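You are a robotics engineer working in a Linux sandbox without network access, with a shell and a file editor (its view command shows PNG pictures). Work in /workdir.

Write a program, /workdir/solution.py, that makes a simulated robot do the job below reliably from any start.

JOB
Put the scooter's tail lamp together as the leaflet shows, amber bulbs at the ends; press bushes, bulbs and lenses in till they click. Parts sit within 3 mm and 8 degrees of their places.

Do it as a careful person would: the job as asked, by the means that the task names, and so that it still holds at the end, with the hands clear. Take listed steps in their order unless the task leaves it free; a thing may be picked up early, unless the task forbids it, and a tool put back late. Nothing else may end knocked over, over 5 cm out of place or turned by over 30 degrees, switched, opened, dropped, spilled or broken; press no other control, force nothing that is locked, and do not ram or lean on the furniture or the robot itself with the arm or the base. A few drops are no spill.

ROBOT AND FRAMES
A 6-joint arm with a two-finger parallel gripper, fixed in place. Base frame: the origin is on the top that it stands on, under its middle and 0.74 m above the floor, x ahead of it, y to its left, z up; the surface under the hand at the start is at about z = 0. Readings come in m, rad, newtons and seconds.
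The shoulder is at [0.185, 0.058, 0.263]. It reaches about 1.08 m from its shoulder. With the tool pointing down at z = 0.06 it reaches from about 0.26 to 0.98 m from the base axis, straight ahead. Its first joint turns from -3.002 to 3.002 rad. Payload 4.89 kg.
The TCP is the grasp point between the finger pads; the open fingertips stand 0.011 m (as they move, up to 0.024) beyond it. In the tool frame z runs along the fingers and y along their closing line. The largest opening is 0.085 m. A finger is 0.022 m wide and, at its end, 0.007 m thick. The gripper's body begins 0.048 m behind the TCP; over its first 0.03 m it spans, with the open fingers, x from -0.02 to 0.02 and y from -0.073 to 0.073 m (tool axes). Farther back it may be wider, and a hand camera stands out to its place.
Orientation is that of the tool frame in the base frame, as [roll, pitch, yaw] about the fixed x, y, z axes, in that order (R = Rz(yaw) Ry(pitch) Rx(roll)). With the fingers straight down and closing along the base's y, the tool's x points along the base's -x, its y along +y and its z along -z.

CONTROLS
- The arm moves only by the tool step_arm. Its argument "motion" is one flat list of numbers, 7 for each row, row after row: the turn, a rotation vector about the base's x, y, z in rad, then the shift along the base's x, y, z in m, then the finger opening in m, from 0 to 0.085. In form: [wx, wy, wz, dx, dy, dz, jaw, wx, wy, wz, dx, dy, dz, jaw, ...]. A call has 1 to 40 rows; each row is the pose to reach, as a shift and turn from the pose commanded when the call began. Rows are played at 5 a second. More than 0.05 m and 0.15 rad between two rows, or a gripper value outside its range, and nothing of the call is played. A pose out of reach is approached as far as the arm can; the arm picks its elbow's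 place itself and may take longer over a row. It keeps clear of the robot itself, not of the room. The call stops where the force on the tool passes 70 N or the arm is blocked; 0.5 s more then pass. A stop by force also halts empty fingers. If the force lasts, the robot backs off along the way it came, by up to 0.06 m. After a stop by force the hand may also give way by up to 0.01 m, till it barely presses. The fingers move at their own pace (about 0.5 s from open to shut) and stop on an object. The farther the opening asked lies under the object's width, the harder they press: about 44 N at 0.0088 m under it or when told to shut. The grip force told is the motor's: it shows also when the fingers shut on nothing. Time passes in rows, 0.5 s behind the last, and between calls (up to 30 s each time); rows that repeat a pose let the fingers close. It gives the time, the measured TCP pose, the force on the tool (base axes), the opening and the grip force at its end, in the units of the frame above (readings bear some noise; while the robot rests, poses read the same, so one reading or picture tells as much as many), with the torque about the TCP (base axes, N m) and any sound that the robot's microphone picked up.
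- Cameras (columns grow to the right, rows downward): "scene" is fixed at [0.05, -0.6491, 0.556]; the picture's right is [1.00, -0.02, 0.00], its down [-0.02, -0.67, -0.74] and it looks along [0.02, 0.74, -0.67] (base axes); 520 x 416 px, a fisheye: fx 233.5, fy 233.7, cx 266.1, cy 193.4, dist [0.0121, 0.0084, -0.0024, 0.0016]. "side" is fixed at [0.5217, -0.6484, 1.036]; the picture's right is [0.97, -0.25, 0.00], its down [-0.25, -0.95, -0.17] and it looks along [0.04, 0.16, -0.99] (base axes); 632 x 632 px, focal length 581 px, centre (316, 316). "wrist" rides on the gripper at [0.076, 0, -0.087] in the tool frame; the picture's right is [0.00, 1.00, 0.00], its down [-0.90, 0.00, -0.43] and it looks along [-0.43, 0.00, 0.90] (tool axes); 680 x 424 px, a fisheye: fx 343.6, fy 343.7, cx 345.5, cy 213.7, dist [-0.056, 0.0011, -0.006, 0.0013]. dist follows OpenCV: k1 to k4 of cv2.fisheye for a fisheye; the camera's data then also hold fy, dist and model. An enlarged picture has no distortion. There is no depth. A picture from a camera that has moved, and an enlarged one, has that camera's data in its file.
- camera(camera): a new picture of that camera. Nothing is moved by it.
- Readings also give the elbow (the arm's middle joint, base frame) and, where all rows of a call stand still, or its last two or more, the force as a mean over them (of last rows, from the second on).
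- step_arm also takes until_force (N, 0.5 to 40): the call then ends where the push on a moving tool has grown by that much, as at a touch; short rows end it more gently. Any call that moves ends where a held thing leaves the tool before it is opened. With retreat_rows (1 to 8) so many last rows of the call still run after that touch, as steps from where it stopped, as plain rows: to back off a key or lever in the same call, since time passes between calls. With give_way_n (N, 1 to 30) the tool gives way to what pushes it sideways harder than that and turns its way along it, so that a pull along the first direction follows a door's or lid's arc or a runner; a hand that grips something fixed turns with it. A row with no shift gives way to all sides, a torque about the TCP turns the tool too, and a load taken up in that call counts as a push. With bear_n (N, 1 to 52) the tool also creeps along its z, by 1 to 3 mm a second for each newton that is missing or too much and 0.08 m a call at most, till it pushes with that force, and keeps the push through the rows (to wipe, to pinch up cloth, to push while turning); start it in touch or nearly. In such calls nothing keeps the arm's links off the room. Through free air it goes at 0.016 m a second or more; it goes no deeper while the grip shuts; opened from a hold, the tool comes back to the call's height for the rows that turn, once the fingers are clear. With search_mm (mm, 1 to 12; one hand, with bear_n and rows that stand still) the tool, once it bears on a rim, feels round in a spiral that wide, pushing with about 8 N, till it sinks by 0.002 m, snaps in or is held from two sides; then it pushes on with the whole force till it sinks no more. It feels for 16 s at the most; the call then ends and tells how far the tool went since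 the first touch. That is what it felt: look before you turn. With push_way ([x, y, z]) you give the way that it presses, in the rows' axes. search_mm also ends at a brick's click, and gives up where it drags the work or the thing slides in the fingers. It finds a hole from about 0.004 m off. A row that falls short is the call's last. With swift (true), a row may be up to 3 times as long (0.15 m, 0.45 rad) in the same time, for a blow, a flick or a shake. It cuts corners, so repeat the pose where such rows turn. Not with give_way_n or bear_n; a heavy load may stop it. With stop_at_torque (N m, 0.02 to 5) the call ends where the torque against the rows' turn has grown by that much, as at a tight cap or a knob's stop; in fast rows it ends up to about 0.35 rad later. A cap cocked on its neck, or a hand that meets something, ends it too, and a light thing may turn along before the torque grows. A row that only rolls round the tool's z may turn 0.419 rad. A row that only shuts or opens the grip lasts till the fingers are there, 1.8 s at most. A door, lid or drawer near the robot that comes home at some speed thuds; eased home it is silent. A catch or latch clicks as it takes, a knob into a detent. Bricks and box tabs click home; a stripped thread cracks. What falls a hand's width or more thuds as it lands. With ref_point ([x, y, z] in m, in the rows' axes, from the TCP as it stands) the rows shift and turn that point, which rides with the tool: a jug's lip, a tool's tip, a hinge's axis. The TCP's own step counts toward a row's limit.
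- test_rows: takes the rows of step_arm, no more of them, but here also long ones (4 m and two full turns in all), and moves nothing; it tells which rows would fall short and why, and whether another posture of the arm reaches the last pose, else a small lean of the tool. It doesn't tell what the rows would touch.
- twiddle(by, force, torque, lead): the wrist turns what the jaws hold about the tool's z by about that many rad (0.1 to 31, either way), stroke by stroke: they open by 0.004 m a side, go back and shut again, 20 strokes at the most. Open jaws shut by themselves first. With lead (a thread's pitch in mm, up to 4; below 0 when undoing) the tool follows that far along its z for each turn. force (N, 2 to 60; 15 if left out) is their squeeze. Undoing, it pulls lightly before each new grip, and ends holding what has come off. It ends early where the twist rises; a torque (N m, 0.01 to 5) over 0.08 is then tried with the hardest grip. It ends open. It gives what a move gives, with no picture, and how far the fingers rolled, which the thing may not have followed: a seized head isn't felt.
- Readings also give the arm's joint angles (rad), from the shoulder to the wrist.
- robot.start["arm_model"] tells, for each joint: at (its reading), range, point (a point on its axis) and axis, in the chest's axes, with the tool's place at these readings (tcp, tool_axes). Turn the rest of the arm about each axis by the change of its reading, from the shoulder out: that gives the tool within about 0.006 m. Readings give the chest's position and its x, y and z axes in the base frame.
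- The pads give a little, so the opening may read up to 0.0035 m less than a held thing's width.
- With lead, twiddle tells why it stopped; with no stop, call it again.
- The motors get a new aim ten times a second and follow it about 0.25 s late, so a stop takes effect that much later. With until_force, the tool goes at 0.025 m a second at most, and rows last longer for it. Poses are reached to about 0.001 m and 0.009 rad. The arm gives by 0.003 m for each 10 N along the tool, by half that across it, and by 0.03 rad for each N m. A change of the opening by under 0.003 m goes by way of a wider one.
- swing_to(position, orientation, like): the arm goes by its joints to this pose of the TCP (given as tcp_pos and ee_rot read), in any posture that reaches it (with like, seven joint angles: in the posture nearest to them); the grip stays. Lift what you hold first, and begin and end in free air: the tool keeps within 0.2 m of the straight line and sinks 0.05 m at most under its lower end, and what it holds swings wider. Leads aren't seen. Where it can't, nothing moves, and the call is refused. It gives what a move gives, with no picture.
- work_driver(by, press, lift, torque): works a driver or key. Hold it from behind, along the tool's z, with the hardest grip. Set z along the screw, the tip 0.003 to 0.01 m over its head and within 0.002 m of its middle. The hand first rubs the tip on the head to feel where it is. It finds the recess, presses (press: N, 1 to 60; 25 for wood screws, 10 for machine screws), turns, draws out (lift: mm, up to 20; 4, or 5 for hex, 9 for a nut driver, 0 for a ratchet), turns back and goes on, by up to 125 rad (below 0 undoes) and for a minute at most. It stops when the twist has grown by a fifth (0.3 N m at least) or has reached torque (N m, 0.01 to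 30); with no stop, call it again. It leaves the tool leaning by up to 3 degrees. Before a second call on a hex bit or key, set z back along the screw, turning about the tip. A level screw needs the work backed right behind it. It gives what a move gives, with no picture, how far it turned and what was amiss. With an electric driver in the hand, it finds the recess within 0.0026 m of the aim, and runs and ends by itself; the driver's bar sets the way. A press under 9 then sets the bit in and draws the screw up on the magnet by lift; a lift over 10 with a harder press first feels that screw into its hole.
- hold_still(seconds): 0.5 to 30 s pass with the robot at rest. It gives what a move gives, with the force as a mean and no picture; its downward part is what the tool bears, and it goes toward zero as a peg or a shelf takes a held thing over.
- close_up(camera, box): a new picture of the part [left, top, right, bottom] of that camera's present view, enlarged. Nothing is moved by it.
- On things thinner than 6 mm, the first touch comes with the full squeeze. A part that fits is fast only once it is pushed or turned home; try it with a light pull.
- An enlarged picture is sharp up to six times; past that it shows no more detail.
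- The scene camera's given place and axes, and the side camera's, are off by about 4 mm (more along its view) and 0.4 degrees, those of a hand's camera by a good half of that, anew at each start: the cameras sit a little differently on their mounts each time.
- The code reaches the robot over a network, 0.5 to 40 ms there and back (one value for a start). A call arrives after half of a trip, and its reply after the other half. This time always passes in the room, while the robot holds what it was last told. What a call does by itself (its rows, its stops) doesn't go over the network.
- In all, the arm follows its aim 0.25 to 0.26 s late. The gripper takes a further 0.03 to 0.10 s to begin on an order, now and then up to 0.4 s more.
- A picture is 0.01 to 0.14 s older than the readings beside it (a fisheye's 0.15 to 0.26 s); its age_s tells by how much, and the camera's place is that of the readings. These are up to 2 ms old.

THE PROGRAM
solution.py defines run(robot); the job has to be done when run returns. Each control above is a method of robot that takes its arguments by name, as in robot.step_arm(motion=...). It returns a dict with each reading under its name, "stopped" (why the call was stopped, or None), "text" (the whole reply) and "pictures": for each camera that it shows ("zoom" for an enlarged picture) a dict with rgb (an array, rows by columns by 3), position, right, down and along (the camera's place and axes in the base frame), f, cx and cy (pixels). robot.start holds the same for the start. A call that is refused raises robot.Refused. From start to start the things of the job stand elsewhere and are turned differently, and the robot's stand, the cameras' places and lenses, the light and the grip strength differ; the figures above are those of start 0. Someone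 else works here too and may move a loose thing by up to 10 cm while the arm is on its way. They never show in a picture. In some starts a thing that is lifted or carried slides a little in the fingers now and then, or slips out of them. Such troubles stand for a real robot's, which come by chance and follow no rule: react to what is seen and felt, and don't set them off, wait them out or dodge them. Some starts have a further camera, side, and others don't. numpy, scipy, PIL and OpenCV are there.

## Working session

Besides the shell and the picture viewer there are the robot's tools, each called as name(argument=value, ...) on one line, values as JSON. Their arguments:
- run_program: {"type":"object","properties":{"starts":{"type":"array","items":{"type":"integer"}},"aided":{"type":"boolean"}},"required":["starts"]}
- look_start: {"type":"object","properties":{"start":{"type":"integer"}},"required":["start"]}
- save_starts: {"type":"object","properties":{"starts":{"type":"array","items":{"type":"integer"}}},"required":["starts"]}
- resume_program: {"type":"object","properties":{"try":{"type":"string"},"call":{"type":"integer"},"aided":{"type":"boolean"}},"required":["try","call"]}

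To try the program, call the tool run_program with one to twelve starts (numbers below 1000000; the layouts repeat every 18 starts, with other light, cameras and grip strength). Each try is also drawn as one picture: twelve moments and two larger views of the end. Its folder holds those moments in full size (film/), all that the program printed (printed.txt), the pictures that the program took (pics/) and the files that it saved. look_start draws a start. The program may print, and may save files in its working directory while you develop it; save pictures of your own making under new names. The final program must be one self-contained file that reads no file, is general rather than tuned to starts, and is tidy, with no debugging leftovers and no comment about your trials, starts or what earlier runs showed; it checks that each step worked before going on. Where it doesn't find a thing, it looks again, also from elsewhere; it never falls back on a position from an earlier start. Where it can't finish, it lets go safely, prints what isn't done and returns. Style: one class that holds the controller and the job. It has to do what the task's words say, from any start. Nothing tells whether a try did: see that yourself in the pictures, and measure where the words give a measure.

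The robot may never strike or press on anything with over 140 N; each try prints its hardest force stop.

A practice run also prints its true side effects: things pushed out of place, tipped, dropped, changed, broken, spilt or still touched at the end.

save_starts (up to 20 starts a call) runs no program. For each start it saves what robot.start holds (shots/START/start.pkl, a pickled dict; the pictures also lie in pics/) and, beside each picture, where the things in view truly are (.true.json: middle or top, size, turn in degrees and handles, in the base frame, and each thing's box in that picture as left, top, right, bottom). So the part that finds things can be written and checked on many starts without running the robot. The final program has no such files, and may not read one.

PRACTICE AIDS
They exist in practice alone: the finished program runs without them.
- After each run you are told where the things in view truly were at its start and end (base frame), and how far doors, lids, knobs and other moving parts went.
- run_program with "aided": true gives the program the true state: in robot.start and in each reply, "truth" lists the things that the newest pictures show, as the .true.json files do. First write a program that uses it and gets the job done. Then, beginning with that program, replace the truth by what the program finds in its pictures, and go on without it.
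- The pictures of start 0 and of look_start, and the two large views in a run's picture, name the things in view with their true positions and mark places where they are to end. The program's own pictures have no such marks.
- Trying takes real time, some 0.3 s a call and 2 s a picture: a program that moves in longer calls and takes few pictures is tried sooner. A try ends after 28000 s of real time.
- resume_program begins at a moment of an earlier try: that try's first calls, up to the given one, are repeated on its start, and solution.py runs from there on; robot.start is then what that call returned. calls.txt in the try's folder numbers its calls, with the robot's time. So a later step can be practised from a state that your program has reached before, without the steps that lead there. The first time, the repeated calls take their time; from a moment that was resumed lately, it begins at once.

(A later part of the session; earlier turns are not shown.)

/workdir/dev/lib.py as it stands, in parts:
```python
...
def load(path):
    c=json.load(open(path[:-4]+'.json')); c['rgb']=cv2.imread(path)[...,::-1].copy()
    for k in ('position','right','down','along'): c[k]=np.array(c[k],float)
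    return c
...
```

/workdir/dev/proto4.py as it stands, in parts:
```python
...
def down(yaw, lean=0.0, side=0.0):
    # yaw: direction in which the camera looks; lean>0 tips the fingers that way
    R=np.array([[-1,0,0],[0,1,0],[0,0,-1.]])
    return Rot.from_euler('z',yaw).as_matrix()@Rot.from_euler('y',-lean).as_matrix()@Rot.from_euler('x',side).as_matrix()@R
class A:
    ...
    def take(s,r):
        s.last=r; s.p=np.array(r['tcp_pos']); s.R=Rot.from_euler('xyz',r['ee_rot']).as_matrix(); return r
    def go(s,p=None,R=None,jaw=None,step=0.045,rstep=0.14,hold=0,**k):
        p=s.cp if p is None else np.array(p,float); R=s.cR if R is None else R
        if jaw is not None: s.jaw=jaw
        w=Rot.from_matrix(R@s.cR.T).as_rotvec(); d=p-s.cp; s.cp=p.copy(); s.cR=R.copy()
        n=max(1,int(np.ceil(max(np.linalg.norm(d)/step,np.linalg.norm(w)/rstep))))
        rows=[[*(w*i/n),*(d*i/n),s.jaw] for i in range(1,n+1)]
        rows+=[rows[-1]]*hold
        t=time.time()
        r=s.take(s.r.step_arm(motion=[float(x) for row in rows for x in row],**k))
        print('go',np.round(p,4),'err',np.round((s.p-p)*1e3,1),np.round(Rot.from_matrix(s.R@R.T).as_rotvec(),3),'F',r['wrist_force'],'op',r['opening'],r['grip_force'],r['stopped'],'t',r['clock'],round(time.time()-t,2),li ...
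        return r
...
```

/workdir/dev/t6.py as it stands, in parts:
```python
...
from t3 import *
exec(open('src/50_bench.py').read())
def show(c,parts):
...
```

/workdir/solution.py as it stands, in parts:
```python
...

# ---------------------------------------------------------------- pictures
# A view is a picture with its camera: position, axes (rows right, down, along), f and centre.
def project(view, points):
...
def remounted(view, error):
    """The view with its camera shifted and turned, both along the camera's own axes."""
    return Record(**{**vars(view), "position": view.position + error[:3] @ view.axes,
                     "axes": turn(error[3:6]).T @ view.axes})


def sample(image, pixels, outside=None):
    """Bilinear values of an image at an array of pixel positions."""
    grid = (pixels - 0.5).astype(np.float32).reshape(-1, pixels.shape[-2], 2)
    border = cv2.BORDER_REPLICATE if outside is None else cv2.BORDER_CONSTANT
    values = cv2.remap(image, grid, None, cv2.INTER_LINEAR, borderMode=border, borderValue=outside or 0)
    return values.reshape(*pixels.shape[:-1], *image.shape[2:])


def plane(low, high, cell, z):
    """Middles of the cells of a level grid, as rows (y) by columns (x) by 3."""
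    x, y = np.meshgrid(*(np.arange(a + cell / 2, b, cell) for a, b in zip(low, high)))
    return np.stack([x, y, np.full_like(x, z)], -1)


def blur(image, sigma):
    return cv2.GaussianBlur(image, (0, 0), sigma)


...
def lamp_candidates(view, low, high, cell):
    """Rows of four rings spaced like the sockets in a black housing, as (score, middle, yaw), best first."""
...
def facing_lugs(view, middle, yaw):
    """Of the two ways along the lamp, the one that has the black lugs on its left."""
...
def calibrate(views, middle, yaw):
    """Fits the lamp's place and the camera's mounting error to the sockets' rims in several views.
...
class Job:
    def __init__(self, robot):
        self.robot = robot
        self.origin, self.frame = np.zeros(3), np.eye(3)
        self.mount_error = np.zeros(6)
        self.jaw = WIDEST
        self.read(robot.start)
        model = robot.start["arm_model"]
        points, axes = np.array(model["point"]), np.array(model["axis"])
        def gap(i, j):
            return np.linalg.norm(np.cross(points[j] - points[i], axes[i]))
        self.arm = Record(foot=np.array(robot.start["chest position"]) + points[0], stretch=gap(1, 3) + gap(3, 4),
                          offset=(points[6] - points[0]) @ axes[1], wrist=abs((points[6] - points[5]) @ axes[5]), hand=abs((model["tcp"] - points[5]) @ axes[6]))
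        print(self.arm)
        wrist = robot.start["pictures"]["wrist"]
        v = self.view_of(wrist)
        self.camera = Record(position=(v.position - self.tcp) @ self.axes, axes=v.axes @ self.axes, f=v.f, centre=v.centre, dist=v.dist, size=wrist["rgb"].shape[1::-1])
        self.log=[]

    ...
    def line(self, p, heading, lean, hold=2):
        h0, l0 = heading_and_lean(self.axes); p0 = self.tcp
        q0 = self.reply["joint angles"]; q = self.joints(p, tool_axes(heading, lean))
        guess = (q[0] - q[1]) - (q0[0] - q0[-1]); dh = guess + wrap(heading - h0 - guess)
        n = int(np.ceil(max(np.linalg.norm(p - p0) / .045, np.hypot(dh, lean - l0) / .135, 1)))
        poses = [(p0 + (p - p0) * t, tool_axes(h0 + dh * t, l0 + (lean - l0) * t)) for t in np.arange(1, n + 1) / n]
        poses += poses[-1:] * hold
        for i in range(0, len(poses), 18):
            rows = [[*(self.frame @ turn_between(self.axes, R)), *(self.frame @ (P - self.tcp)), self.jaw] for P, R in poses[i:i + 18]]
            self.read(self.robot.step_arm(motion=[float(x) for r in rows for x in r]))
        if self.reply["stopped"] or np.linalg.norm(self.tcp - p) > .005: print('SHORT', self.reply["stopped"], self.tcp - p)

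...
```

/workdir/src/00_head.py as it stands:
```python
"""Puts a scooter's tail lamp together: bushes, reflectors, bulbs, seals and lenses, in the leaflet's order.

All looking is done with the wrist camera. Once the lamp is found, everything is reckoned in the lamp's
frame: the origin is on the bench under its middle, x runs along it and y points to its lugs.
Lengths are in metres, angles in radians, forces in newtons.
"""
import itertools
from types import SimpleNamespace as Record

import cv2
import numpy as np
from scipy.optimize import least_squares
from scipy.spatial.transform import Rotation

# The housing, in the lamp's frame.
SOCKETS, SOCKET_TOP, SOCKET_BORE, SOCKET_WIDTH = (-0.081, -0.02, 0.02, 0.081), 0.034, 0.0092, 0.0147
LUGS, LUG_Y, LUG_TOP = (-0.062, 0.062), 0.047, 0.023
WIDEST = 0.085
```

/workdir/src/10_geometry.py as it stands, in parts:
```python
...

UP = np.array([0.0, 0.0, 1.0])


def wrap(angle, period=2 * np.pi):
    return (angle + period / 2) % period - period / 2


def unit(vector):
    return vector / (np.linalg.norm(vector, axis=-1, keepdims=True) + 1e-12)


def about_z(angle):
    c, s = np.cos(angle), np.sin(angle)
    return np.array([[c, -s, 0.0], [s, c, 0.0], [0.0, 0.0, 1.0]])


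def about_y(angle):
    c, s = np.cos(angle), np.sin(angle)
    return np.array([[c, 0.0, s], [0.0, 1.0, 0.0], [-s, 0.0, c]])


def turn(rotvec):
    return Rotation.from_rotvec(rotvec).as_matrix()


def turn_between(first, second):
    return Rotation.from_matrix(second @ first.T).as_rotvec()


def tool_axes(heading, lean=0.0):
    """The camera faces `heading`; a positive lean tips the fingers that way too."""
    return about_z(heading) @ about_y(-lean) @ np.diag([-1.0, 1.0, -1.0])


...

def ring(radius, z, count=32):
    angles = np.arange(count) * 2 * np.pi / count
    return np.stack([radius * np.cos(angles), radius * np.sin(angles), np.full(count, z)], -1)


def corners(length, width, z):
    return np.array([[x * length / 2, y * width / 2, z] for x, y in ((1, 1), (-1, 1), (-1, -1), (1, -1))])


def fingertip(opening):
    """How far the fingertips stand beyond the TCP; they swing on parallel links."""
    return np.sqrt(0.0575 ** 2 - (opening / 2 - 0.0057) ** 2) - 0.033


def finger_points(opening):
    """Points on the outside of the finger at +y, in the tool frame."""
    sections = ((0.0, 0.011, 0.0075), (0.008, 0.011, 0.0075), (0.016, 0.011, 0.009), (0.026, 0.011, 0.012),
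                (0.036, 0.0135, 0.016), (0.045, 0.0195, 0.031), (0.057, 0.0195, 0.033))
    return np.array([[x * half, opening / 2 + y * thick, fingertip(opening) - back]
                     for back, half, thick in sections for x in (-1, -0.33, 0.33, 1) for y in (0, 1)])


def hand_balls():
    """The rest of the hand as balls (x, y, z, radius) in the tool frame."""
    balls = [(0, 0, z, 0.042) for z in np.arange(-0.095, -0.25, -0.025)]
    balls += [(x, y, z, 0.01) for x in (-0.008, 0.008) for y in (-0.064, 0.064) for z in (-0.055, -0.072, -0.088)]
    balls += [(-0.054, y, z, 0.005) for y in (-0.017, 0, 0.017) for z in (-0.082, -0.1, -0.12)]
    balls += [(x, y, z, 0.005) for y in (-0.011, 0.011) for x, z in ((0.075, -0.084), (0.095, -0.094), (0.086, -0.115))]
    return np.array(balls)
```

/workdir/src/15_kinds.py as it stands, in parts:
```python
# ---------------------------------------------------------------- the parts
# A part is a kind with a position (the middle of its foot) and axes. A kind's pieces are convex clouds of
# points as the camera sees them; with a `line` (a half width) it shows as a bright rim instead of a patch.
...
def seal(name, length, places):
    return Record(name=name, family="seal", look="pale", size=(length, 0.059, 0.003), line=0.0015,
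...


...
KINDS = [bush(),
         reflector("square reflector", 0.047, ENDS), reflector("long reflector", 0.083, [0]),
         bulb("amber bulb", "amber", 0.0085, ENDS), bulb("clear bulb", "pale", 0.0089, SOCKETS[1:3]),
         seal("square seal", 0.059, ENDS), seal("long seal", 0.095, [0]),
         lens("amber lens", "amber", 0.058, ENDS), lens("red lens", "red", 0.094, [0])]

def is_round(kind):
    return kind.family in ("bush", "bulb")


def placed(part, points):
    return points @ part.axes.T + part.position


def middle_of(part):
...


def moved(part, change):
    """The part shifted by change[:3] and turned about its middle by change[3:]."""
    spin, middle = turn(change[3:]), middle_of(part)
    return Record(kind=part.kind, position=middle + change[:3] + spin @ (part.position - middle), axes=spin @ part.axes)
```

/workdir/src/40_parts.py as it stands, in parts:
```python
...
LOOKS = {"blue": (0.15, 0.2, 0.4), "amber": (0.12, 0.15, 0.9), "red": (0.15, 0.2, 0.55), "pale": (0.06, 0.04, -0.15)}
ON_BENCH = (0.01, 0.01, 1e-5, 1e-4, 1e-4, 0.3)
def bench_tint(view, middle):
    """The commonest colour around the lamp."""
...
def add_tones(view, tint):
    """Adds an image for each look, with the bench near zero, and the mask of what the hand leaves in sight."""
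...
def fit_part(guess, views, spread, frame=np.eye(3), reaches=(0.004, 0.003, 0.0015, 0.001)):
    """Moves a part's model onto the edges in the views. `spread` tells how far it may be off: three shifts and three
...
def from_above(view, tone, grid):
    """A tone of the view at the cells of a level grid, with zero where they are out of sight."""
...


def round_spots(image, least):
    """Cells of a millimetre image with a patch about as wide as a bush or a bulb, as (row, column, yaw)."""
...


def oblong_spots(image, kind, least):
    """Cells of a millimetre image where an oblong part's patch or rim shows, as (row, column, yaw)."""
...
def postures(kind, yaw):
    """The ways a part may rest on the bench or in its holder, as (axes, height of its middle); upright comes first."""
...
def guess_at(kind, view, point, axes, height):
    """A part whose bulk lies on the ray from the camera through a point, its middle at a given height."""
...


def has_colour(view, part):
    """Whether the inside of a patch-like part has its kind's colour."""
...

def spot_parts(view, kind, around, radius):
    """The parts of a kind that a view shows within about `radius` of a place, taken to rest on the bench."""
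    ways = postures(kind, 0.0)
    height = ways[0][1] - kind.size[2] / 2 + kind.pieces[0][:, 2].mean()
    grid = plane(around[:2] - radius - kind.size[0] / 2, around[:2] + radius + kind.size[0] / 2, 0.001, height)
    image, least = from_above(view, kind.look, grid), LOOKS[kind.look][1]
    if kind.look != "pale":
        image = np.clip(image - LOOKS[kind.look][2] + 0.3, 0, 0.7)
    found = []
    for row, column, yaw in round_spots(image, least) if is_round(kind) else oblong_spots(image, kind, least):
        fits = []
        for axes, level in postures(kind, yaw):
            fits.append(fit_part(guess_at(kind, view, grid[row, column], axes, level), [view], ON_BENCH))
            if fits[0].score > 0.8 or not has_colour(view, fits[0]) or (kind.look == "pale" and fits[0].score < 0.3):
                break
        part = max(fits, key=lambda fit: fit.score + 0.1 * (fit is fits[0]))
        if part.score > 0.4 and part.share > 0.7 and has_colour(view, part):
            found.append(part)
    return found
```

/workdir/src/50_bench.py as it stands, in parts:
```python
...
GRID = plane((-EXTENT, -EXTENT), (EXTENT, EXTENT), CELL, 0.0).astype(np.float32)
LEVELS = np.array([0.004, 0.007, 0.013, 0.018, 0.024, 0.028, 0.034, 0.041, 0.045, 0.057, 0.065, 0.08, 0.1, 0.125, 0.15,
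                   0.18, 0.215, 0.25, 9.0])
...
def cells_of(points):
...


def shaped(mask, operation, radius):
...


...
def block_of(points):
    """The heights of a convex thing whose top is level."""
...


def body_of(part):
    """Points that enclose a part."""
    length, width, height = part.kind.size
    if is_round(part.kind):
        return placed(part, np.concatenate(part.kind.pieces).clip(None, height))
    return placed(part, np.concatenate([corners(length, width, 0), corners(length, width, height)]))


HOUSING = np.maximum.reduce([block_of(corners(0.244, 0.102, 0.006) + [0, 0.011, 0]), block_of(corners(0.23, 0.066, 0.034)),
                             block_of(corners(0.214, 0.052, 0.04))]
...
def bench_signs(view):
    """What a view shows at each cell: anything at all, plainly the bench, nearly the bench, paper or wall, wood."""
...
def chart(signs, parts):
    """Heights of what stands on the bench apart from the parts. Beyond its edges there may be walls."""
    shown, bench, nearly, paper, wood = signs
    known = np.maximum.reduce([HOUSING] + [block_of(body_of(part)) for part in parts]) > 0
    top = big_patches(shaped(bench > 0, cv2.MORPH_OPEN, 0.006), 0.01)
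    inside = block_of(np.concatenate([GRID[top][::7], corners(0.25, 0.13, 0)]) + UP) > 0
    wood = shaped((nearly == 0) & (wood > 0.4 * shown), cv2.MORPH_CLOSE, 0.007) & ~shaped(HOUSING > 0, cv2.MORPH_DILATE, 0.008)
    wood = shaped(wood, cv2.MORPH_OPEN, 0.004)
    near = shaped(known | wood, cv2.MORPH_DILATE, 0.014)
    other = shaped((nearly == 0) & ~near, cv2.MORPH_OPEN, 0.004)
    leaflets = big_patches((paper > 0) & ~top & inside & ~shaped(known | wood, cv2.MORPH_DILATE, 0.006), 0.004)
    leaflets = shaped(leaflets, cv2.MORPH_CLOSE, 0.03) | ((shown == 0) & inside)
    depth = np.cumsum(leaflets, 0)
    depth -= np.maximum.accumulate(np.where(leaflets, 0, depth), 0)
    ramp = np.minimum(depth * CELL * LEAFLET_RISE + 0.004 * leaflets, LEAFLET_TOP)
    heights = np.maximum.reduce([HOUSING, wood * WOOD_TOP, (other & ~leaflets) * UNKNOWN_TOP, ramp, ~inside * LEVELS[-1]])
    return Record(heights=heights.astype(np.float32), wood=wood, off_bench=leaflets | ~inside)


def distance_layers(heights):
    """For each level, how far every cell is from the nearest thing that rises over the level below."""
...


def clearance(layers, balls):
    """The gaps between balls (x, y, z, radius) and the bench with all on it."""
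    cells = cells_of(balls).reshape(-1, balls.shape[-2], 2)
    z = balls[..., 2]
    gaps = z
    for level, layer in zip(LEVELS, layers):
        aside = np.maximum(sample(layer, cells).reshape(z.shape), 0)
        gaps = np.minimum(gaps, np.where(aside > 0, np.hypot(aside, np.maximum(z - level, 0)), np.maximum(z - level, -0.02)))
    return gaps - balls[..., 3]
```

```bash
cd /workdir; python3 - <<'E'
s=open('src/10_geometry.py').read()
a=s.index('def tool_axes'); b=s.index('def ring(')
s=s[:a]+'''def tool_axes(poses):
    """A pose is x, y, z, heading, lean and roll. The camera faces the heading; a lean tips the fingers that way too."""
    matrices = Rotation.from_euler("ZYX", np.reshape(poses, (-1, 6))[:, 3:] * [1, -1, 1]).as_matrix() @ DOWNWARD
    return matrices.reshape(*np.shape(poses)[:-1], 3, 3)


def pose_of(position, axes):
    return np.r_[position, Rotation.from_matrix(axes @ DOWNWARD).as_euler("ZYX") * [1, -1, 1]]


def raised(poses, height):
    return poses + np.array([0, 0, height, 0, 0, 0])


def steps(start, end, length, angle=0.135):
    """Poses along a straight move, the start left out."""
    way = end - start
    count = int(np.ceil(max(np.linalg.norm(way[:3]) / length, np.linalg.norm(way[3:]) / angle, 1)))
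    return start + way * np.arange(1, count + 1)[:, None] / count


'''+s[b:]
s=s.replace('UP = np.array([0.0, 0.0, 1.0])','UP = np.array([0.0, 0.0, 1.0])\nDOWNWARD = np.diag([-1.0, 1.0, -1.0])')
a=s.index('def hand_balls')
s=s[:a]+'''def hand_balls(opening):
    """The fingers and the rest of the hand as balls (x, y, z, radius) in the tool frame."""
    balls = [(x, side * y, z, 0) for x, y, z in finger_points(opening) for side in (-1, 1)]
    balls += [(0, 0, z, 0.045) for z in np.arange(-0.095, -0.2, -0.025)] + [(0, 0, -0.242, 0.066)]
    balls += [(x, y, z, 0.012) for x in (-0.008, 0.008) for y in (-0.063, 0.063) for z in (-0.055, -0.072, -0.088)]
    balls += [(-0.054, y, z, 0.008) for y in (-0.017, 0, 0.017) for z in (-0.082, -0.1, -0.12)]
    balls += [(x, y, z, 0.009) for y in (-0.011, 0.011) for x, z in ((0.075, -0.084), (0.095, -0.094), (0.086, -0.115))]
    return np.array(balls)


'''
open('src/10_geometry.py','w').write(s)

s=open('src/15_kinds.py').read()
s=s.replace('''def is_round(kind):''','''# For each family: the height on the part that the pads take, how far the tips reach past that, how far the fingers are
# told to close under its width, the height of its foot on first touching its seat, the push, and whether it clicks.
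HANDLING = {family: Record(**dict(zip(("height", "depth", "squeeze", "rim", "push", "clicks"), values))) for family, values in {
    "bush": (0.013, 0.0033, 0.006, LUG_TOP, 10, True),
    "reflector": (0.022, 0.003, 0.005, SOCKET_TOP, 8, False),
    "bulb": (0.023, 0.005, 0.005, SOCKET_TOP, 8, True),
    "seal": (0.0015, 0.0045, 0.004, COLLAR_TOP, 6, False),
    "lens": (0.016, 0.006, 0.008, COLLAR_TOP, 12, True)}.items()}


def is_round(kind):''').replace('0, [0])]\n\n\n# For','0, [0])]\n\n# For')
s+='''def seen_from(pose, part):
    """A part's place in the tool frame."""
    axes = tool_axes(pose)
    return Record(kind=part.kind, position=(part.position - pose[:3]) @ axes, axes=axes.T @ part.axes)


def carried_at(pose, held):
    """Where a part that is given in the tool frame is with the tool at a pose."""
    axes = tool_axes(pose)
    return Record(kind=held.kind, position=pose[:3] + axes @ held.position, axes=axes @ held.axes)


def squared_up(held):
    """The same part in the tool frame, with its y along the fingers' closing line as far as its symmetry allows."""
    z = held.axes[:, 2]
    ways = [np.array([0, 1, 0]) - z[1] * z] if is_round(held.kind) else [*held.axes.T[:2], *-held.axes.T[:2]]
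    y = unit(max(ways, key=lambda way: way[1]))
    return Record(kind=held.kind, position=held.position, axes=np.stack([np.cross(y, z), y, z], -1))


def pose_holding(held, position, heading, tilt=0.0):
    """The tool's pose that has a held part's foot at a position, tilted toward the heading."""
    axes = about_z(heading) @ about_y(tilt) @ held.axes.T
    return pose_of(position - axes @ held.position, axes)


'''
open('src/15_kinds.py','w').write(s)
s=open('src/00_head.py').read()
s=s.replace('WIDEST = 0.085','COLLAR_TOP = 0.04\nWIDEST = 0.085')
open('src/00_head.py','w').write(s)

s=open('src/50_bench.py').read()
s=s.replace('''    leaflets = shaped(leaflets, cv2.MORPH_CLOSE, 0.03) | ((shown == 0) & inside)
    depth = np.cumsum(leaflets, 0)
''','''    rows = np.arange(len(GRID))[:, None]
    leaflets = np.maximum.accumulate(rows * shaped(leaflets, cv2.MORPH_CLOSE, 0.02)) > np.maximum.accumulate(rows * top)
    depth = np.cumsum(leaflets, 0)
''').replace('off_bench=leaflets | ~inside)','bench=inside & ~leaflets, unseen=shown == 0)')
s=s.replace('''    """Heights of what stands on the bench apart from the parts. Beyond its edges there may be walls."""''','''    """Heights of what stands on the bench apart from the parts. Leaflets lean back from their foot,
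    and beyond the bench's edges there may be walls."""''')
s=s.replace('''    for level, layer in zip(LEVELS, layers):
''','''    for level, layer in zip(LEVELS, layers):
''')
open('src/50_bench.py','w').write(s)

s=open('src/40_parts.py').read()
a=s.index('def spot_parts')
s=s[:a]+'''def spot_parts(view, kind, around, radius, lift=0.0):
    """For each spot within about `radius` of a place where a view may show a part of a kind, the postures that
    fit there, best first. The parts are taken to rest `lift` over the bench."""
    height = postures(kind, 0.0)[0][1] - kind.size[2] / 2 + kind.pieces[0][:, 2].mean() + lift
    grid = plane(around[:2] - radius - kind.size[0] * 0.7, around[:2] + radius + kind.size[0] * 0.7, 0.001, height)
    image, (_, least, tone) = from_above(view, kind.look, grid), LOOKS[kind.look]
    if kind.look != "pale":
        image = np.clip(image - tone + 0.3, 0, 0.7)
    found = []
    for row, column, yaw in round_spots(image, least) if is_round(kind) else oblong_spots(image, kind, least):
        fits = []
        for axes, level in postures(kind, yaw):
            fits.append(fit_part(guess_at(kind, view, grid[row, column], axes, level + lift), [view], ON_BENCH))
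            if fits[0].score < 0.25 or not has_colour(view, fits[0]):
                break
        fits = [part for part in fits if part.score > 0.45 and part.share > 0.6 and has_colour(view, part)]
        found += [sorted(fits, key=merit, reverse=True)] if fits else []
    return found


def merit(part):
    return part.score + 0.05 * (part.axes[2, 2] > 0.95)


def locate(kind, views, around):
    """The pose of a part near a place that two views agree on, or None."""
    for lift in (0.0, 0.012, 0.024, 0.036, 0.05):
        guesses = [part for fits in spot_parts(views[0], kind, around, 0.025, lift) for part in fits[:6]]
        for tilt in (0.02, 0.3):
            fits = [fit_part(guess, views, (0.005, 0.005, 0.005, tilt, tilt, 0.2)) for guess in guesses]
            fits = [part for part in fits if part.score > 0.7 and body_of(part)[:, 2].min() > -0.003]
            if fits:
                part = max(fits, key=merit)
                lowest = body_of(part)[:, 2].min()
                return fit_part(moved(part, np.r_[0, 0, -lowest, 0, 0, 0]), views, ON_BENCH) if lowest < 0.0025 else part
    return None


def along_rest(view, seal):
    """The seal with its x along the wooden rest under it, so that its sides at +y and -y overhang."""
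    def wood_under_sides(part):
        strips = np.array([[x, y, 0] for x in (-0.012, 0, 0.012) for y in (-0.0235, 0.0235)])
        return sample(view.tones["warm"], project(view, placed(part, strips))[None]).mean()

    ways = [seal, moved(seal, [0, 0, 0, 0, 0, np.pi / 2])]
    return min(ways, key=wood_under_sides) if seal.kind.size[0] == seal.kind.size[1] else seal


'''
open('src/40_parts.py','w').write(s)
s=open('src/15_kinds.py').read()
s=s.replace('''    spin, middle = turn(change[3:]), middle_of(part)
    return Record(kind=part.kind, position=middle + change[:3] + spin @ (part.position - middle), axes=spin @ part.axes)
''','''    spin, middle = turn(change[3:]), middle_of(part)
    return Record(**{**vars(part), "position": middle + change[:3] + spin @ (part.position - middle), "axes": spin @ part.axes})


def body_of(part):
    """Points that enclose a part."""
    length, width, height = part.kind.size
    if is_round(part.kind):
        return placed(part, np.concatenate(part.kind.pieces).clip(None, height))
    return placed(part, np.concatenate([corners(length, width, 0), corners(length, width, height)]))
''')
open('src/15_kinds.py','w').write(s)
s=open('src/50_bench.py').read()
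a=s.index('def body_of'); b=s.index('HOUSING = ')
s=s[:a]+s[b:]
open('src/50_bench.py','w').write(s)
E
cat > src/60_job.py <<'E'
# ---------------------------------------------------------------- the controller and the job

class Setback(Exception):
    """A step went wrong in a way that calls for a new look and another attempt."""


class LampAssembler:
    NEAR, FAR = 0.19, 0.31

    def __init__(self, robot):
        self.robot = robot
        self.origin, self.frame, self.mount_error = np.zeros(3), np.eye(3), np.zeros(6)
        self.jaw, self.held, self.sounds = WIDEST, None, []
        self.loose, self.seated = [], []
        self.tint, self.signs, self.bench, self.layers = None, None, None, None
        self.read(robot.start)

        model = robot.start["arm_model"]
        points, axes = np.array(model["point"]), np.array(model["axis"])
        links = [np.linalg.norm(np.cross(points[j] - points[i], axes[i])) for i, j in ((1, 3), (3, 4))]
        self.arm = Record(shoulder=robot.start["chest position"] + points[0], stretch=sum(links),
                          offset=(points[6] - points[0]) @ axes[1], wrist=abs((points[6] - points[5]) @ axes[5]),
                          hand=abs((model["tcp"] - points[5]) @ axes[6]))
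        view = self.view_of(robot.start, "wrist")
        self.camera = Record(position=(view.position - view.tcp) @ view.tool, axes=view.axes @ view.tool, f=view.f,
                             centre=view.centre, dist=view.dist, size=np.array(view.rgb.shape[1::-1]))

    # ------------------------------------------------------------ the arm

    def read(self, reply):
        self.reply = reply
        axes = self.frame.T @ Rotation.from_euler("xyz", reply["ee_rot"]).as_matrix()
        self.pose = pose_of((reply["tcp_pos"] - self.origin) @ self.frame, axes)

    def posture(self, poses):
        """For tool poses: whether the arm reaches them, its first and last joint, and where its wrist begins."""
        arm, axes = self.arm, tool_axes(poses)
        shoulder = (arm.shoulder - self.origin) @ self.frame
        centre = poses[..., :3] - arm.hand * axes[..., 2] - shoulder
        radius = np.hypot(centre[..., 0], centre[..., 1])
        first = np.arctan2(centre[..., 1], centre[..., 0]) - np.arcsin(np.minimum(arm.offset / radius, 1))
        across = np.stack([-np.sin(first), np.cos(first), np.zeros_like(first)], -1)
        link = unit(np.cross(axes[..., 2], across))
        wrist = centre - arm.wrist * link - arm.offset * across
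        last = np.arctan2((np.cross(axes[..., 0], link) * axes[..., 2]).sum(-1), -(link * axes[..., 0]).sum(-1))
        reached = (radius > 0.24) & (np.linalg.norm(wrist, axis=-1) < arm.stretch - 0.006) & (abs(last) < 2.9)
        return Record(reached=reached, first=first, last=last, wrist=wrist + shoulder)

    def room(self, poses, opening, held=None):
        """The least gap that the hand, the wrist and a held part have at each pose; -1 where it is out of reach."""
        balls = hand_balls(opening)
        if held:
            points = body_of(held)[::5 if is_round(held.kind) else 1]
            points = np.concatenate([points + (np.roll(points, 1, 0) - points) * share for share in (0, 0.25, 0.5, 0.75)])
            balls = np.concatenate([balls, np.pad(points, ((0, 0), (0, 1)))])
        posture = self.posture(poses)
        gaps = np.full(len(poses), -1.0)
        if posture.reached.any():
            poses, wrist = poses[posture.reached], posture.wrist[posture.reached]
            centres = balls[:, :3] @ tool_axes(poses).transpose(0, 2, 1) + poses[:, None, :3]
            hand = clearance(self.layers, centres) - balls[:, 3]
            gaps[posture.reached] = np.minimum(hand.min(1), clearance(self.layers[:-1], wrist[None])[0] - 0.085)
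        return gaps

    def wrist_turn(self, poses):
        return abs(self.posture(poses).last - self.reply["joint angles"][-1])

    def unwound(self, goal):
        """The goal with its heading counted the way round that the last joint can turn."""
        here, there = self.posture(self.pose), self.posture(goal)
        expected = wrap(there.first - here.first) - (there.last - self.reply["joint angles"][-1])
        return np.r_[goal[:3], self.pose[3] + expected + wrap(goal[3] - self.pose[3] - expected), goal[4:]]

    def send(self, rows, **options):
        motion = np.column_stack([rows, np.full(len(rows), self.jaw)]).ravel().tolist()
        self.read(self.robot.step_arm(motion=motion, **options))
        self.sounds += re.findall("snap|pop", self.reply.get("heard", ""))
        return self.reply["stopped"]

    def play(self, poses, **options):
        """Moves through poses. Gives the reason if the move was stopped."""
        for first in range(0, len(poses), 20):
            rows = [np.r_[self.frame @ turn_between(tool_axes(self.pose), tool_axes(pose)), self.frame @ (pose - self.pose)[:3]]
                    for pose in poses[first:first + 20]]
            if self.send(rows, **options):
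                break
        return self.reply["stopped"]

    def line(self, goal, length=0.04, **options):
        goal = np.r_[goal[:3], self.pose[3] + wrap(goal[3] - self.pose[3]), goal[4:]]
        return self.play(np.vstack([steps(self.pose, goal, length), goal]), **options)

    def settle(self, goal, within=0.0006):
        for _ in range(3):
            if np.linalg.norm((goal - self.pose)[:2]) > within or abs(goal[2] - self.pose[2]) > 1.5 * within:
                self.line(goal, 0.01)

    def rise(self, height):
        goal = raised(self.pose, height)
        for _ in range(2):
            if not self.line(goal, 0.008):
                break

    def set_jaw(self, opening):
        self.jaw = float(np.clip(opening, 0, WIDEST))
        self.send(np.zeros((3, 6)))

    def route(self, goal, opening):
        """The corners of the lowest clear way to a goal: up, across (toward the lamp first, if need be) and down."""
        ends = np.array([self.pose, self.unwound(goal)])
        beside_walls = clearance(self.layers[-1:], ends[:, None, :3] + hand_balls(opening)[:, :3] @ tool_axes(ends).transpose(0, 2, 1), 9.0)
        needed = np.clip((beside_walls - hand_balls(opening)[:, 3]).min() - 0.002, -0.003, 0.005)
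        for ceiling, inward in ((0.13, 0), (0.2, 0.1), (0.34, 0), (0.34, 0.1), (0.34, 0.25)):
            for height in np.arange(0.03, ceiling, 0.01):
                high = ends.copy()
                high[:, 2] = np.maximum(ends[:, 2], height)
                inner = high.copy()
                way = [0, -0.06] - high[:, :2]
                inner[:, :2] += unit(way) * np.minimum(np.linalg.norm(way, axis=1), inward)[:, None]
                bends = [high[0], inner[0], inner[1], high[1]]
                poses = np.vstack([bends[0]] + [steps(a, b, 0.012, 0.1) for a, b in zip(bends, bends[1:])])
                if self.posture(poses).reached[1:].all() and self.room(raised(poses, -0.007), opening, self.held)[1:].min() > needed:
                    return [ends[0], *bends, ends[1]]
        raise Setback("no clear way")

    def travel(self, goal, opening=None):
        """Goes to a pose by a clear way; the fingers take their new opening once they have risen."""
        bends = self.route(goal, max(self.jaw, opening or 0))
        if bends[1][2] - bends[0][2] > 0.003 and opening not in (None, self.jaw):
            self.rise(bends[1][2] - bends[0][2])
            bends = bends[1:]
        self.jaw = self.jaw if opening is None else opening
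        legs = [np.vstack([steps(a, b, 0.04 if np.hypot(*(b - a)[:2]) > 0.001 else 0.02), b])
                for a, b in zip(bends, bends[1:]) if np.linalg.norm(b - a) > 0.001]
        stopped = self.play(np.vstack(legs + [bends[-1]]))
        self.mind_grip()
        if stopped or np.linalg.norm((self.pose - goal)[:3]) > 0.012:
            raise Setback(f"a move ended early ({stopped})")

    # ------------------------------------------------------------ looking

    def view_of(self, reply, name):
        picture = reply["pictures"][name]
        u, _, vt = np.linalg.svd(np.array([picture["right"], picture["down"], picture["along"]]))
        view = Record(rgb=picture["rgb"].astype(np.float32), position=(picture["position"] - self.origin) @ self.frame,
                      axes=u @ vt @ self.frame, f=np.array([picture["f"], picture.get("fy", picture["f"])]),
                      centre=np.array([picture["cx"], picture["cy"]]), dist=picture.get("dist"),
                      tcp=self.pose[:3], tool=tool_axes(self.pose), opening=self.reply["opening"])
        self.debug_picture(reply, name, view)  #D
        return remounted(view, self.mount_error)

    def zoom(self, target, width):
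        """An enlarged picture of about `width` around a point."""
        camera = self.camera
        local = (target - self.pose[:3]) @ tool_axes(self.pose)
        half = min(camera.f[0] * np.arctan(width / 2 / np.linalg.norm(local - camera.position)), camera.size.min() / 2)
        middle = np.clip(project(camera, local), half, camera.size - half)
        view = self.view_of(self.robot.close_up(camera="wrist", box=np.r_[middle - half, middle + half].tolist()), "zoom")
        return view if self.tint is None else add_tones(view, self.tint)

    def viewpoints(self, target, distance, headings, pitches):
        """Poses whose camera looks at a target from a distance, its view pitched up from straight down."""
        camera = self.camera
        squint = np.arctan2(-camera.axes[2, 0], camera.axes[2, 2])
        poses = np.array([[0, 0, 0, heading, pitch - squint, 0] for heading in headings for pitch in pitches])
        poses[:, :3] = target - tool_axes(poses) @ (camera.position + distance * camera.axes[2])
        return poses

    def look_at(self, target, distance, width, other=None):
        """A picture of a place from as nearly above as there is room for, or from well aside of another view."""
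        for stretch in (1, 1.25, 1.6):
            poses = self.viewpoints(target, distance * stretch, np.arange(24) * np.pi / 12, (0, 0.2, 0.45, 0.6, 0.8, 1.0))
            along = tool_axes(poses) @ self.camera.axes[2]
            cost = np.arccos(-along[:, 2].clip(-1, 1)) + 0.15 * self.wrist_turn(poses)
            if other:
                cost += 8 * np.maximum(0.45 - np.arccos((along @ other.axes[2]).clip(-1, 1)), 0)
            usable = self.room(raised(poses, -0.008), WIDEST) > 0.008
            if usable.any():
                self.travel(poses[usable][cost[usable].argmin()], WIDEST)
                view = self.zoom(target, width)
                self.signs += bench_signs(view)
                return view
        raise Setback("no room to look")

    def rechart(self, without=None):
        """Brings the heights up to date with what is known, leaving out the part that is being taken."""
        parts = self.loose + self.seated
        self.bench = chart(self.signs, parts)
        heights = self.bench.heights
        if without and is_round(without.kind) and without.position[2] > 0.003:
            heights = np.where(self.bench.wood, np.minimum(heights, 0.013 if without.kind.family == "bush" else 1), heights)
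        self.layers = distance_layers(np.maximum.reduce([heights] + [block_of(body_of(part)) for part in parts if part is not without]))

    # ------------------------------------------------------------ the lamp

    def scan(self):
        """Swings over the bench, high up, till two pictures agree on the lamp. Gives its middle and yaw, and the pictures."""
        foot = self.arm.shoulder * [1, 1, 0]
        bearing = np.arctan2(*(self.pose[:2] - foot[:2])[::-1])
        self.line(raised(self.pose, 0.36 - self.pose[2]))
        views, earlier = [], []
        for radius, lean in ((0.42, -0.05), (0.36, 0.25), (0.5, -0.2)):
            for heading in sorted(np.arange(-1.6, 1.7, 0.4), key=lambda angle: abs(angle - bearing / 2)):
                goal = np.r_[foot + about_z(heading) @ [radius, 0, 0.36], heading, lean, 0]
                self.play(np.vstack([steps(self.pose, self.unwound(goal), 0.04), goal, goal]))
                views.append(self.view_of(self.robot.camera(camera="wrist"), "wrist"))
                ahead = (foot + about_z(heading) @ [0.65, 0, 0])[:2]
                found = lamp_candidates(views[-1], ahead - 0.5, ahead + 0.5, 0.0015)
                for _, middle, yaw in found:
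                    if any(np.linalg.norm(middle - other) < 0.015 for _, other, _ in earlier):
                        return middle, yaw, views
                earlier += found
        raise Setback("the lamp was not found")

    def take_frame(self, middle, yaw, views):
        """Reckons from the lamp's frame from now on, and charts the bench anew from the views."""
        turned = about_z(yaw)
        self.origin, self.frame = self.origin + self.frame @ middle, self.frame @ turned
        self.read(self.reply)
        for view in views:
            view.position, view.tcp = (view.position - middle) @ turned, (view.tcp - middle) @ turned
            view.axes, view.tool = view.axes @ turned, turned.T @ view.tool
        self.signs = sum(bench_signs(add_tones(view, self.tint)).astype(np.uint16) for view in views)
        self.rechart()

    def find_lamp(self):
        """Finds the lamp, then measures its place and the camera's mounting error from several sides."""
        middle, yaw, wide = self.scan()
        self.tint = bench_tint(wide[-1], middle)
        bearing = np.arctan2(*(middle - self.arm.shoulder)[1::-1])
        goal = self.unwound(self.viewpoints(middle + UP * SOCKET_TOP, 0.34, [bearing], [0.3])[0])
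        self.play(np.vstack([steps(self.pose, goal, 0.04), goal, goal]))
        close = [self.zoom(middle + UP * SOCKET_TOP, 0.3)]
        for _, middle, yaw in lamp_candidates(close[0], middle[:2] - 0.15, middle[:2] + 0.15, 0.0005)[:1] or [(0, middle, yaw)]:
            self.take_frame(middle, facing_lugs(close[0], middle, yaw), wide + close)
        sides = ((1.57, 0.44, 0.19), (0.8, 0.8, 0.24), (0, 0.44, 0.22), (-1.57, 0.44, 0.19), (-2.3, 0.3, 0.22))
        for swing in (0, 0.4, -0.4):
            for heading, pitch, distance in sides:
                poses = self.viewpoints(UP * SOCKET_TOP, distance, heading + swing + np.array([0, 0.3, -0.3]), [pitch])
                for pose in poses[self.room(poses, WIDEST) > 0.012][:1]:
                    self.travel(pose)
                    close.append(self.zoom(UP * SOCKET_TOP, 0.2))
            middle, yaw, error, misfit = calibrate(close, np.zeros(3), 0.0)
            print("LAMP", (self.origin + self.frame @ middle).round(4), np.degrees(yaw + np.arctan2(self.frame[1, 0], self.frame[0, 0])).round(2), (error * 1e3).round(1), round(misfit, 2), len(close))  #D
            if len(close) >= 5 and misfit < 1:
                self.mount_error = error
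                self.take_frame(middle, yaw, [remounted(view, error) for view in wide + close])
                return
        raise Setback("the lamp could not be measured")

    # ------------------------------------------------------------ knowing where the parts are

    def wanted(self):
        return [kind for kind in KINDS if sum(part.kind is kind for part in self.seated) < len(kind.seats)]

    def believe(self, part):
        """Takes a part into the list of loose ones, unless a better match lies in its way."""
        def overlaps(other):
            reach = 0.4 * sum(max(thing.kind.size[1], 0.022) for thing in (part, other))
            return np.linalg.norm((middle_of(part) - middle_of(other))[:2]) < reach

        rivals = [other for other in self.loose if overlaps(other)]
        if all(other.score < part.score for other in rivals):
            self.loose = [other for other in self.loose if not overlaps(other)] + [part]

    def notice(self, view, around, radius, kinds):
        for kind in kinds:
            for part, *_ in spot_parts(view, kind, around, radius):
                x, y, _ = middle = middle_of(part)
                on_bench = sample(self.bench.bench.astype(np.float32), cells_of(middle)[None, None])[0, 0] > 0.5
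                if on_bench and (abs(x) > 0.11 or abs(y) > 0.03) and part.score > (0.78 if kind.line else 0.5):
                    if not any(np.linalg.norm(middle - middle_of(other)) < 0.03 and other.kind is kind for other in self.seated):
                        self.believe(part)

    def search(self, around, radius, kind=None, distance=FAR):
        """Looks over the bench within `radius` of a place: all of it, or till a part of the given kind shows."""
        shoulder = (self.arm.shoulder - self.origin) @ self.frame
        open_cells = np.linalg.norm((GRID - around)[..., :2], axis=-1) < radius
        open_cells &= abs(np.linalg.norm((GRID - shoulder)[..., :2], axis=-1) - 0.66) < 0.46
        known = [id(part) for part in self.loose]
        for _ in range(16):
            self.rechart()
            left = cv2.blur((open_cells & (self.bench.bench | self.bench.unseen)).astype(np.float32), (100, 100))
            if left.max() < 0.03 or any(part.kind is kind and id(part) not in known for part in self.loose):
                break
            worth = np.where(open_cells, left * (1 - 0.7 * np.linalg.norm((GRID - self.pose[:3])[..., :2], axis=-1)), -1)
            target = GRID.reshape(-1, 3)[worth.argmax()].astype(float)
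            open_cells &= np.linalg.norm(GRID - target, axis=-1) > 0.06
            try:
                view = self.look_at(target, distance, 0.45)
            except Setback:
                continue
            self.rechart()
            self.notice(view, target, 0.17, self.wanted())
            in_sight = sample(view.sight, project(view, GRID + UP * 0.012), 0.0) > 0.5
            open_cells &= ~(shaped(in_sight, cv2.MORPH_ERODE, 0.036) & (abs(GRID - target).max(-1) < 0.17))
        self.rechart()

    def examine(self, part):
        """Looks closely at a loose part from two sides. Gives it with its exact pose, or None if it is not there."""
        middle, kind = middle_of(part), part.kind
        width = kind.size[0] + 0.08
        views = [self.look_at(middle, self.NEAR, width)]
        views.append(self.look_at(middle, self.NEAR, width, views[0]))
        self.loose = [other for other in self.loose if other is not part]
        part = locate(kind, views, middle)
        self.debug_part("examined", part, views)  #D
        if part:
            part = along_rest(views[0], part) if kind.family == "seal" else part
            part.score += 1
            self.believe(part)
        return part

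    def find(self, kind, last_seen):
        """A loose part of a kind with its exact pose. Looks around where one was last seen, then everywhere."""
        sweeps = [(last_seen, 0.15, self.FAR)] if last_seen is not None else []
        sweeps += [(np.zeros(3), 0.45, self.FAR), (np.zeros(3), 0.6, 0.26)]
        for _ in range(10):
            self.rechart()
            candidates = [part for part in self.loose if part.kind is kind]
            if candidates:
                guess = max(candidates, key=lambda part: min(part.score, 0.8) + 0.3 * part.axes[2, 2] - np.linalg.norm(middle_of(part) - self.pose[:3]))
                part = self.examine(guess)
                if part:
                    return part
                sweeps = [(middle_of(guess), 0.15, self.FAR)] + sweeps
            elif sweeps:
                around, radius, distance = sweeps.pop(0)
                self.search(around, radius, kind, distance)
        raise Setback("it was not found")

    # ------------------------------------------------------------ taking hold

    def grasps(self, part, leans):
        """The ways to grip a part with the given leans that leave room for the hand, best first."""
        kind, handling, axis = part.kind, HANDLING[part.kind.family], part.axes[:, 2]
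        width = kind.size[1]
        if is_round(kind):
            headings = np.arange(24) * np.pi / 12 if abs(axis[2]) > 0.97 else np.arctan2(axis[1], axis[0]) + np.array([0, np.pi])
        else:
            four_ways = kind.size[0] == width and not (kind.family == "seal" and part.position[2] > 0.004)
            headings = np.arctan2(part.axes[1, 0], part.axes[0, 0]) + np.arange(0, 4, 1 if four_ways else 2) * np.pi / 2
        contact = placed(part, UP * handling.height)
        plain = leans == [0] and axis[2] > 0.97
        options = np.array(list(itertools.product(
            headings, leans, [0] if is_round(kind) else [0, 0.1, -0.1], [0, 0.002, -0.002] + ([] if plain else [0.0045, -0.0045]),
            {min(handling.depth, contact[2] - 0.0008), min(handling.depth if plain else 0.0025, contact[2] - 0.0008)})))
        poses = np.pad(options[:, :3], ((0, 0), (3, 0)))
        pads = np.stack([options[:, 3], np.zeros(len(options)), fingertip(width) - options[:, 4]], -1)
        poses[:, :3] = contact - (tool_axes(poses) @ pads[..., None])[..., 0]
        cost = 0.1 * self.wrist_turn(poses) + abs(options[:, 1:4]) @ [1, 10, 150] + 200 * (handling.depth - options[:, 4])
        closed = np.where(self.posture(raised(poses, 0.045)).reached, self.room(poses, width), -1)
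        found = []
        for spare, extra in ((0.013, 0), (0.008, 0.4)):
            gaps = np.minimum(closed, self.room(poses, width + spare))
            found += [Record(pose=poses[i], opening=width + spare, cost=cost[i] + extra + 350 * max(0.006 - gaps[i], 0), gap=gaps[i])
                      for i in np.nonzero(gaps > 0.0005)[0]]
        return sorted(found, key=lambda grasp: grasp.cost)

    def resting_pose(self, held):
        """How to set a held part down at the origin: upright if the hand allows, else on its side. Gives a cost too."""
        lying = postures(held.kind, 0)[-1][0][:, 2]
        options = []
        for tilt in [0] + ([np.arccos(lying[2]), -np.arccos(lying[2])] if is_round(held.kind) else []):
            pose = pose_holding(held, np.zeros(3), 0.0, tilt)
            pose[2] -= body_of(carried_at(pose, held))[:, 2].min()
            balls = hand_balls(held.kind.size[1])
            heights = (balls[:, :3] @ tool_axes(pose).T)[:, 2] + pose[2] - balls[:, 3]
            drop = max(0.0008 - heights.min(), 0)
            if drop <= (0.005 if tilt else 0.0005) and abs(wrap(pose[3])) < 1 and abs(pose[4]) < 1:
                options.append((4 * (tilt != 0) + 500 * drop + abs(pose[4]), raised(pose, drop)))
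        return min(options, key=lambda option: option[0], default=(np.inf, None))

    def choose_grasp(self, part):
        """A grasp from which the part can be put in, or failing that, one for setting it down where it is easier to take."""
        self.rechart(without=part)
        if part.axes[2, 2] > 0.97:
            for grasp in self.grasps(part, [0])[:1]:
                return grasp
        leans = [0] + [sign * lean for lean in (0.2, 0.35, 0.5, 0.62, 0.7, 0.785, 0.9) for sign in (1, -1)]
        grasps = self.grasps(part, leans)[:400]
        for grasp in grasps:
            grasp.cost += self.resting_pose(squared_up(seen_from(grasp.pose, part)))[0]
        return min((grasp for grasp in grasps if np.isfinite(grasp.cost)), key=lambda grasp: grasp.cost, default=None)

    def mind_grip(self):
        """Notices a part that has left the fingers."""
        if self.held and self.reply["opening"] < self.held.kind.size[1] - min(HANDLING[self.held.kind.family].squeeze - 0.0012, 0.004):
            self.last_seen, self.held = middle_of(carried_at(self.pose, self.held)) * [1, 1, 0], None
            raise Setback("it slipped out of the fingers")

    def pick(self, part, grasp):
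        """Takes hold of a part, after a last look from just above it."""
        kind = part.kind
        lowest_finger = (finger_points(grasp.opening) @ tool_axes(grasp.pose).T)[:, 2].min() + grasp.pose[2]
        above = body_of(part)[:, 2].max() + 0.016 - lowest_finger
        self.rechart()
        self.travel(raised(grasp.pose, above), grasp.opening)
        view = self.zoom(middle_of(part), kind.size[0] * 1.3 + 0.03)
        now = fit_part(part, [view], (0.003, 0.003, 1e-5, 1e-4, 1e-4, 0.05))
        self.debug_part("pregrasp", now, [view], part)  #D
        self.last_seen = middle_of(part)
        if now.score < 0.5 or np.linalg.norm(middle_of(now) - middle_of(part)) > 0.003:
            raise Setback("it is no longer where it was")
        self.settle(raised(grasp.pose, above))
        if self.line(raised(grasp.pose, 0.004), 0.005, until_force=5) or self.line(grasp.pose, 0.002, until_force=5):
            if self.pose[2] - grasp.pose[2] > 0.002:
                self.rise(above)
                raise Setback("a finger met something")
        else:
            self.settle(grasp.pose, 0.001)
        self.set_jaw(kind.size[1] - HANDLING[kind.family].squeeze)
        self.loose = [other for other in self.loose if other is not part]
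        held = squared_up(seen_from(self.pose, part))
        print("  grip", (1e3 * (self.pose - grasp.pose)[:3]).round(1), self.reply["opening"], self.reply["grip_force"], "held", (middle_of(held) * 1e3).round(1))  #D
        pinched = placed(held, UP * HANDLING[kind.family].height)
        z = held.axes[:, 2] if kind.family == "bulb" else unit(held.axes[:, 2] * [1, 0, 1])
        y = unit([0, 1, 0] - z[1] * z)
        self.held = Record(kind=kind, position=pinched * [1, 0, 1] - z * HANDLING[kind.family].height, axes=np.stack([np.cross(y, z), y, z], -1))
        self.mind_grip()
        self.rechart()
        self.rise(0.012)
        self.mind_grip()

    def look_in_hand(self):
        """Measures how the part sits in the fingers now."""
        expected = carried_at(self.pose, self.held)
        view = self.zoom(middle_of(expected), expected.kind.size[0] * 1.3 + 0.03)
        tool = tool_axes(self.pose)
        steady = fit_part(expected, [view], (0.002, 0.0003, 1e-5, 1e-4, 1e-4, 1e-4), tool, (0.002, 0.001))
        free = fit_part(expected, [view], (0.005, 0.0005, 0.005, 0.01, 0.2, 0.01), tool)
        self.debug_held(view, expected, steady, free)  #D
        best = free if free.score > steady.score + 0.15 and free.score > 0.6 else steady
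        if best.score > 0.5:
            self.held = squared_up(seen_from(self.pose, best))

    def let_go(self):
        """Opens a little, draws the fingers up clear of the part and gives the part as it was left."""
        part, self.held = carried_at(self.pose, self.held), None
        self.set_jaw(part.kind.size[1] + 0.008)
        self.rise(0.025)
        return part

    def set_down(self):
        """Stands the held part on a free spot of the bench where it can be taken from straight above."""
        self.look_in_hand()
        _, pose = self.resting_pose(self.held)
        if pose is None:
            pose = raised(self.pose * [0, 0, 1, 0, 1, 1], -body_of(carried_at(self.pose, self.held))[:, 2].min())
        spots = GRID[::10, ::10].reshape(-1, 3).astype(float)
        spots = spots[self.layers[0][::10, ::10].ravel() > self.held.kind.size[0] / 2 + 0.04]
        upright = [np.column_stack([spots + [0, 0, 0.04], np.tile([heading, 0, 0], (len(spots), 1))]) for heading in (0, np.pi / 2)]
        shoulder = (self.arm.shoulder - self.origin) @ self.frame
        spots = spots[(np.minimum(*(self.room(poses, WIDEST) for poses in upright)) > 0.012)
                      & (abs(np.linalg.norm((spots - shoulder)[:, :2], axis=1) - 0.62) < 0.22)]
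        spots = spots[np.argsort(np.linalg.norm(spots - self.pose[:3], axis=1) + 0.5 * np.linalg.norm(spots, axis=1))][:40]
        poses = np.array([np.r_[spot + about_z(angle) @ pose[:3], pose[3] + angle, pose[4:]]
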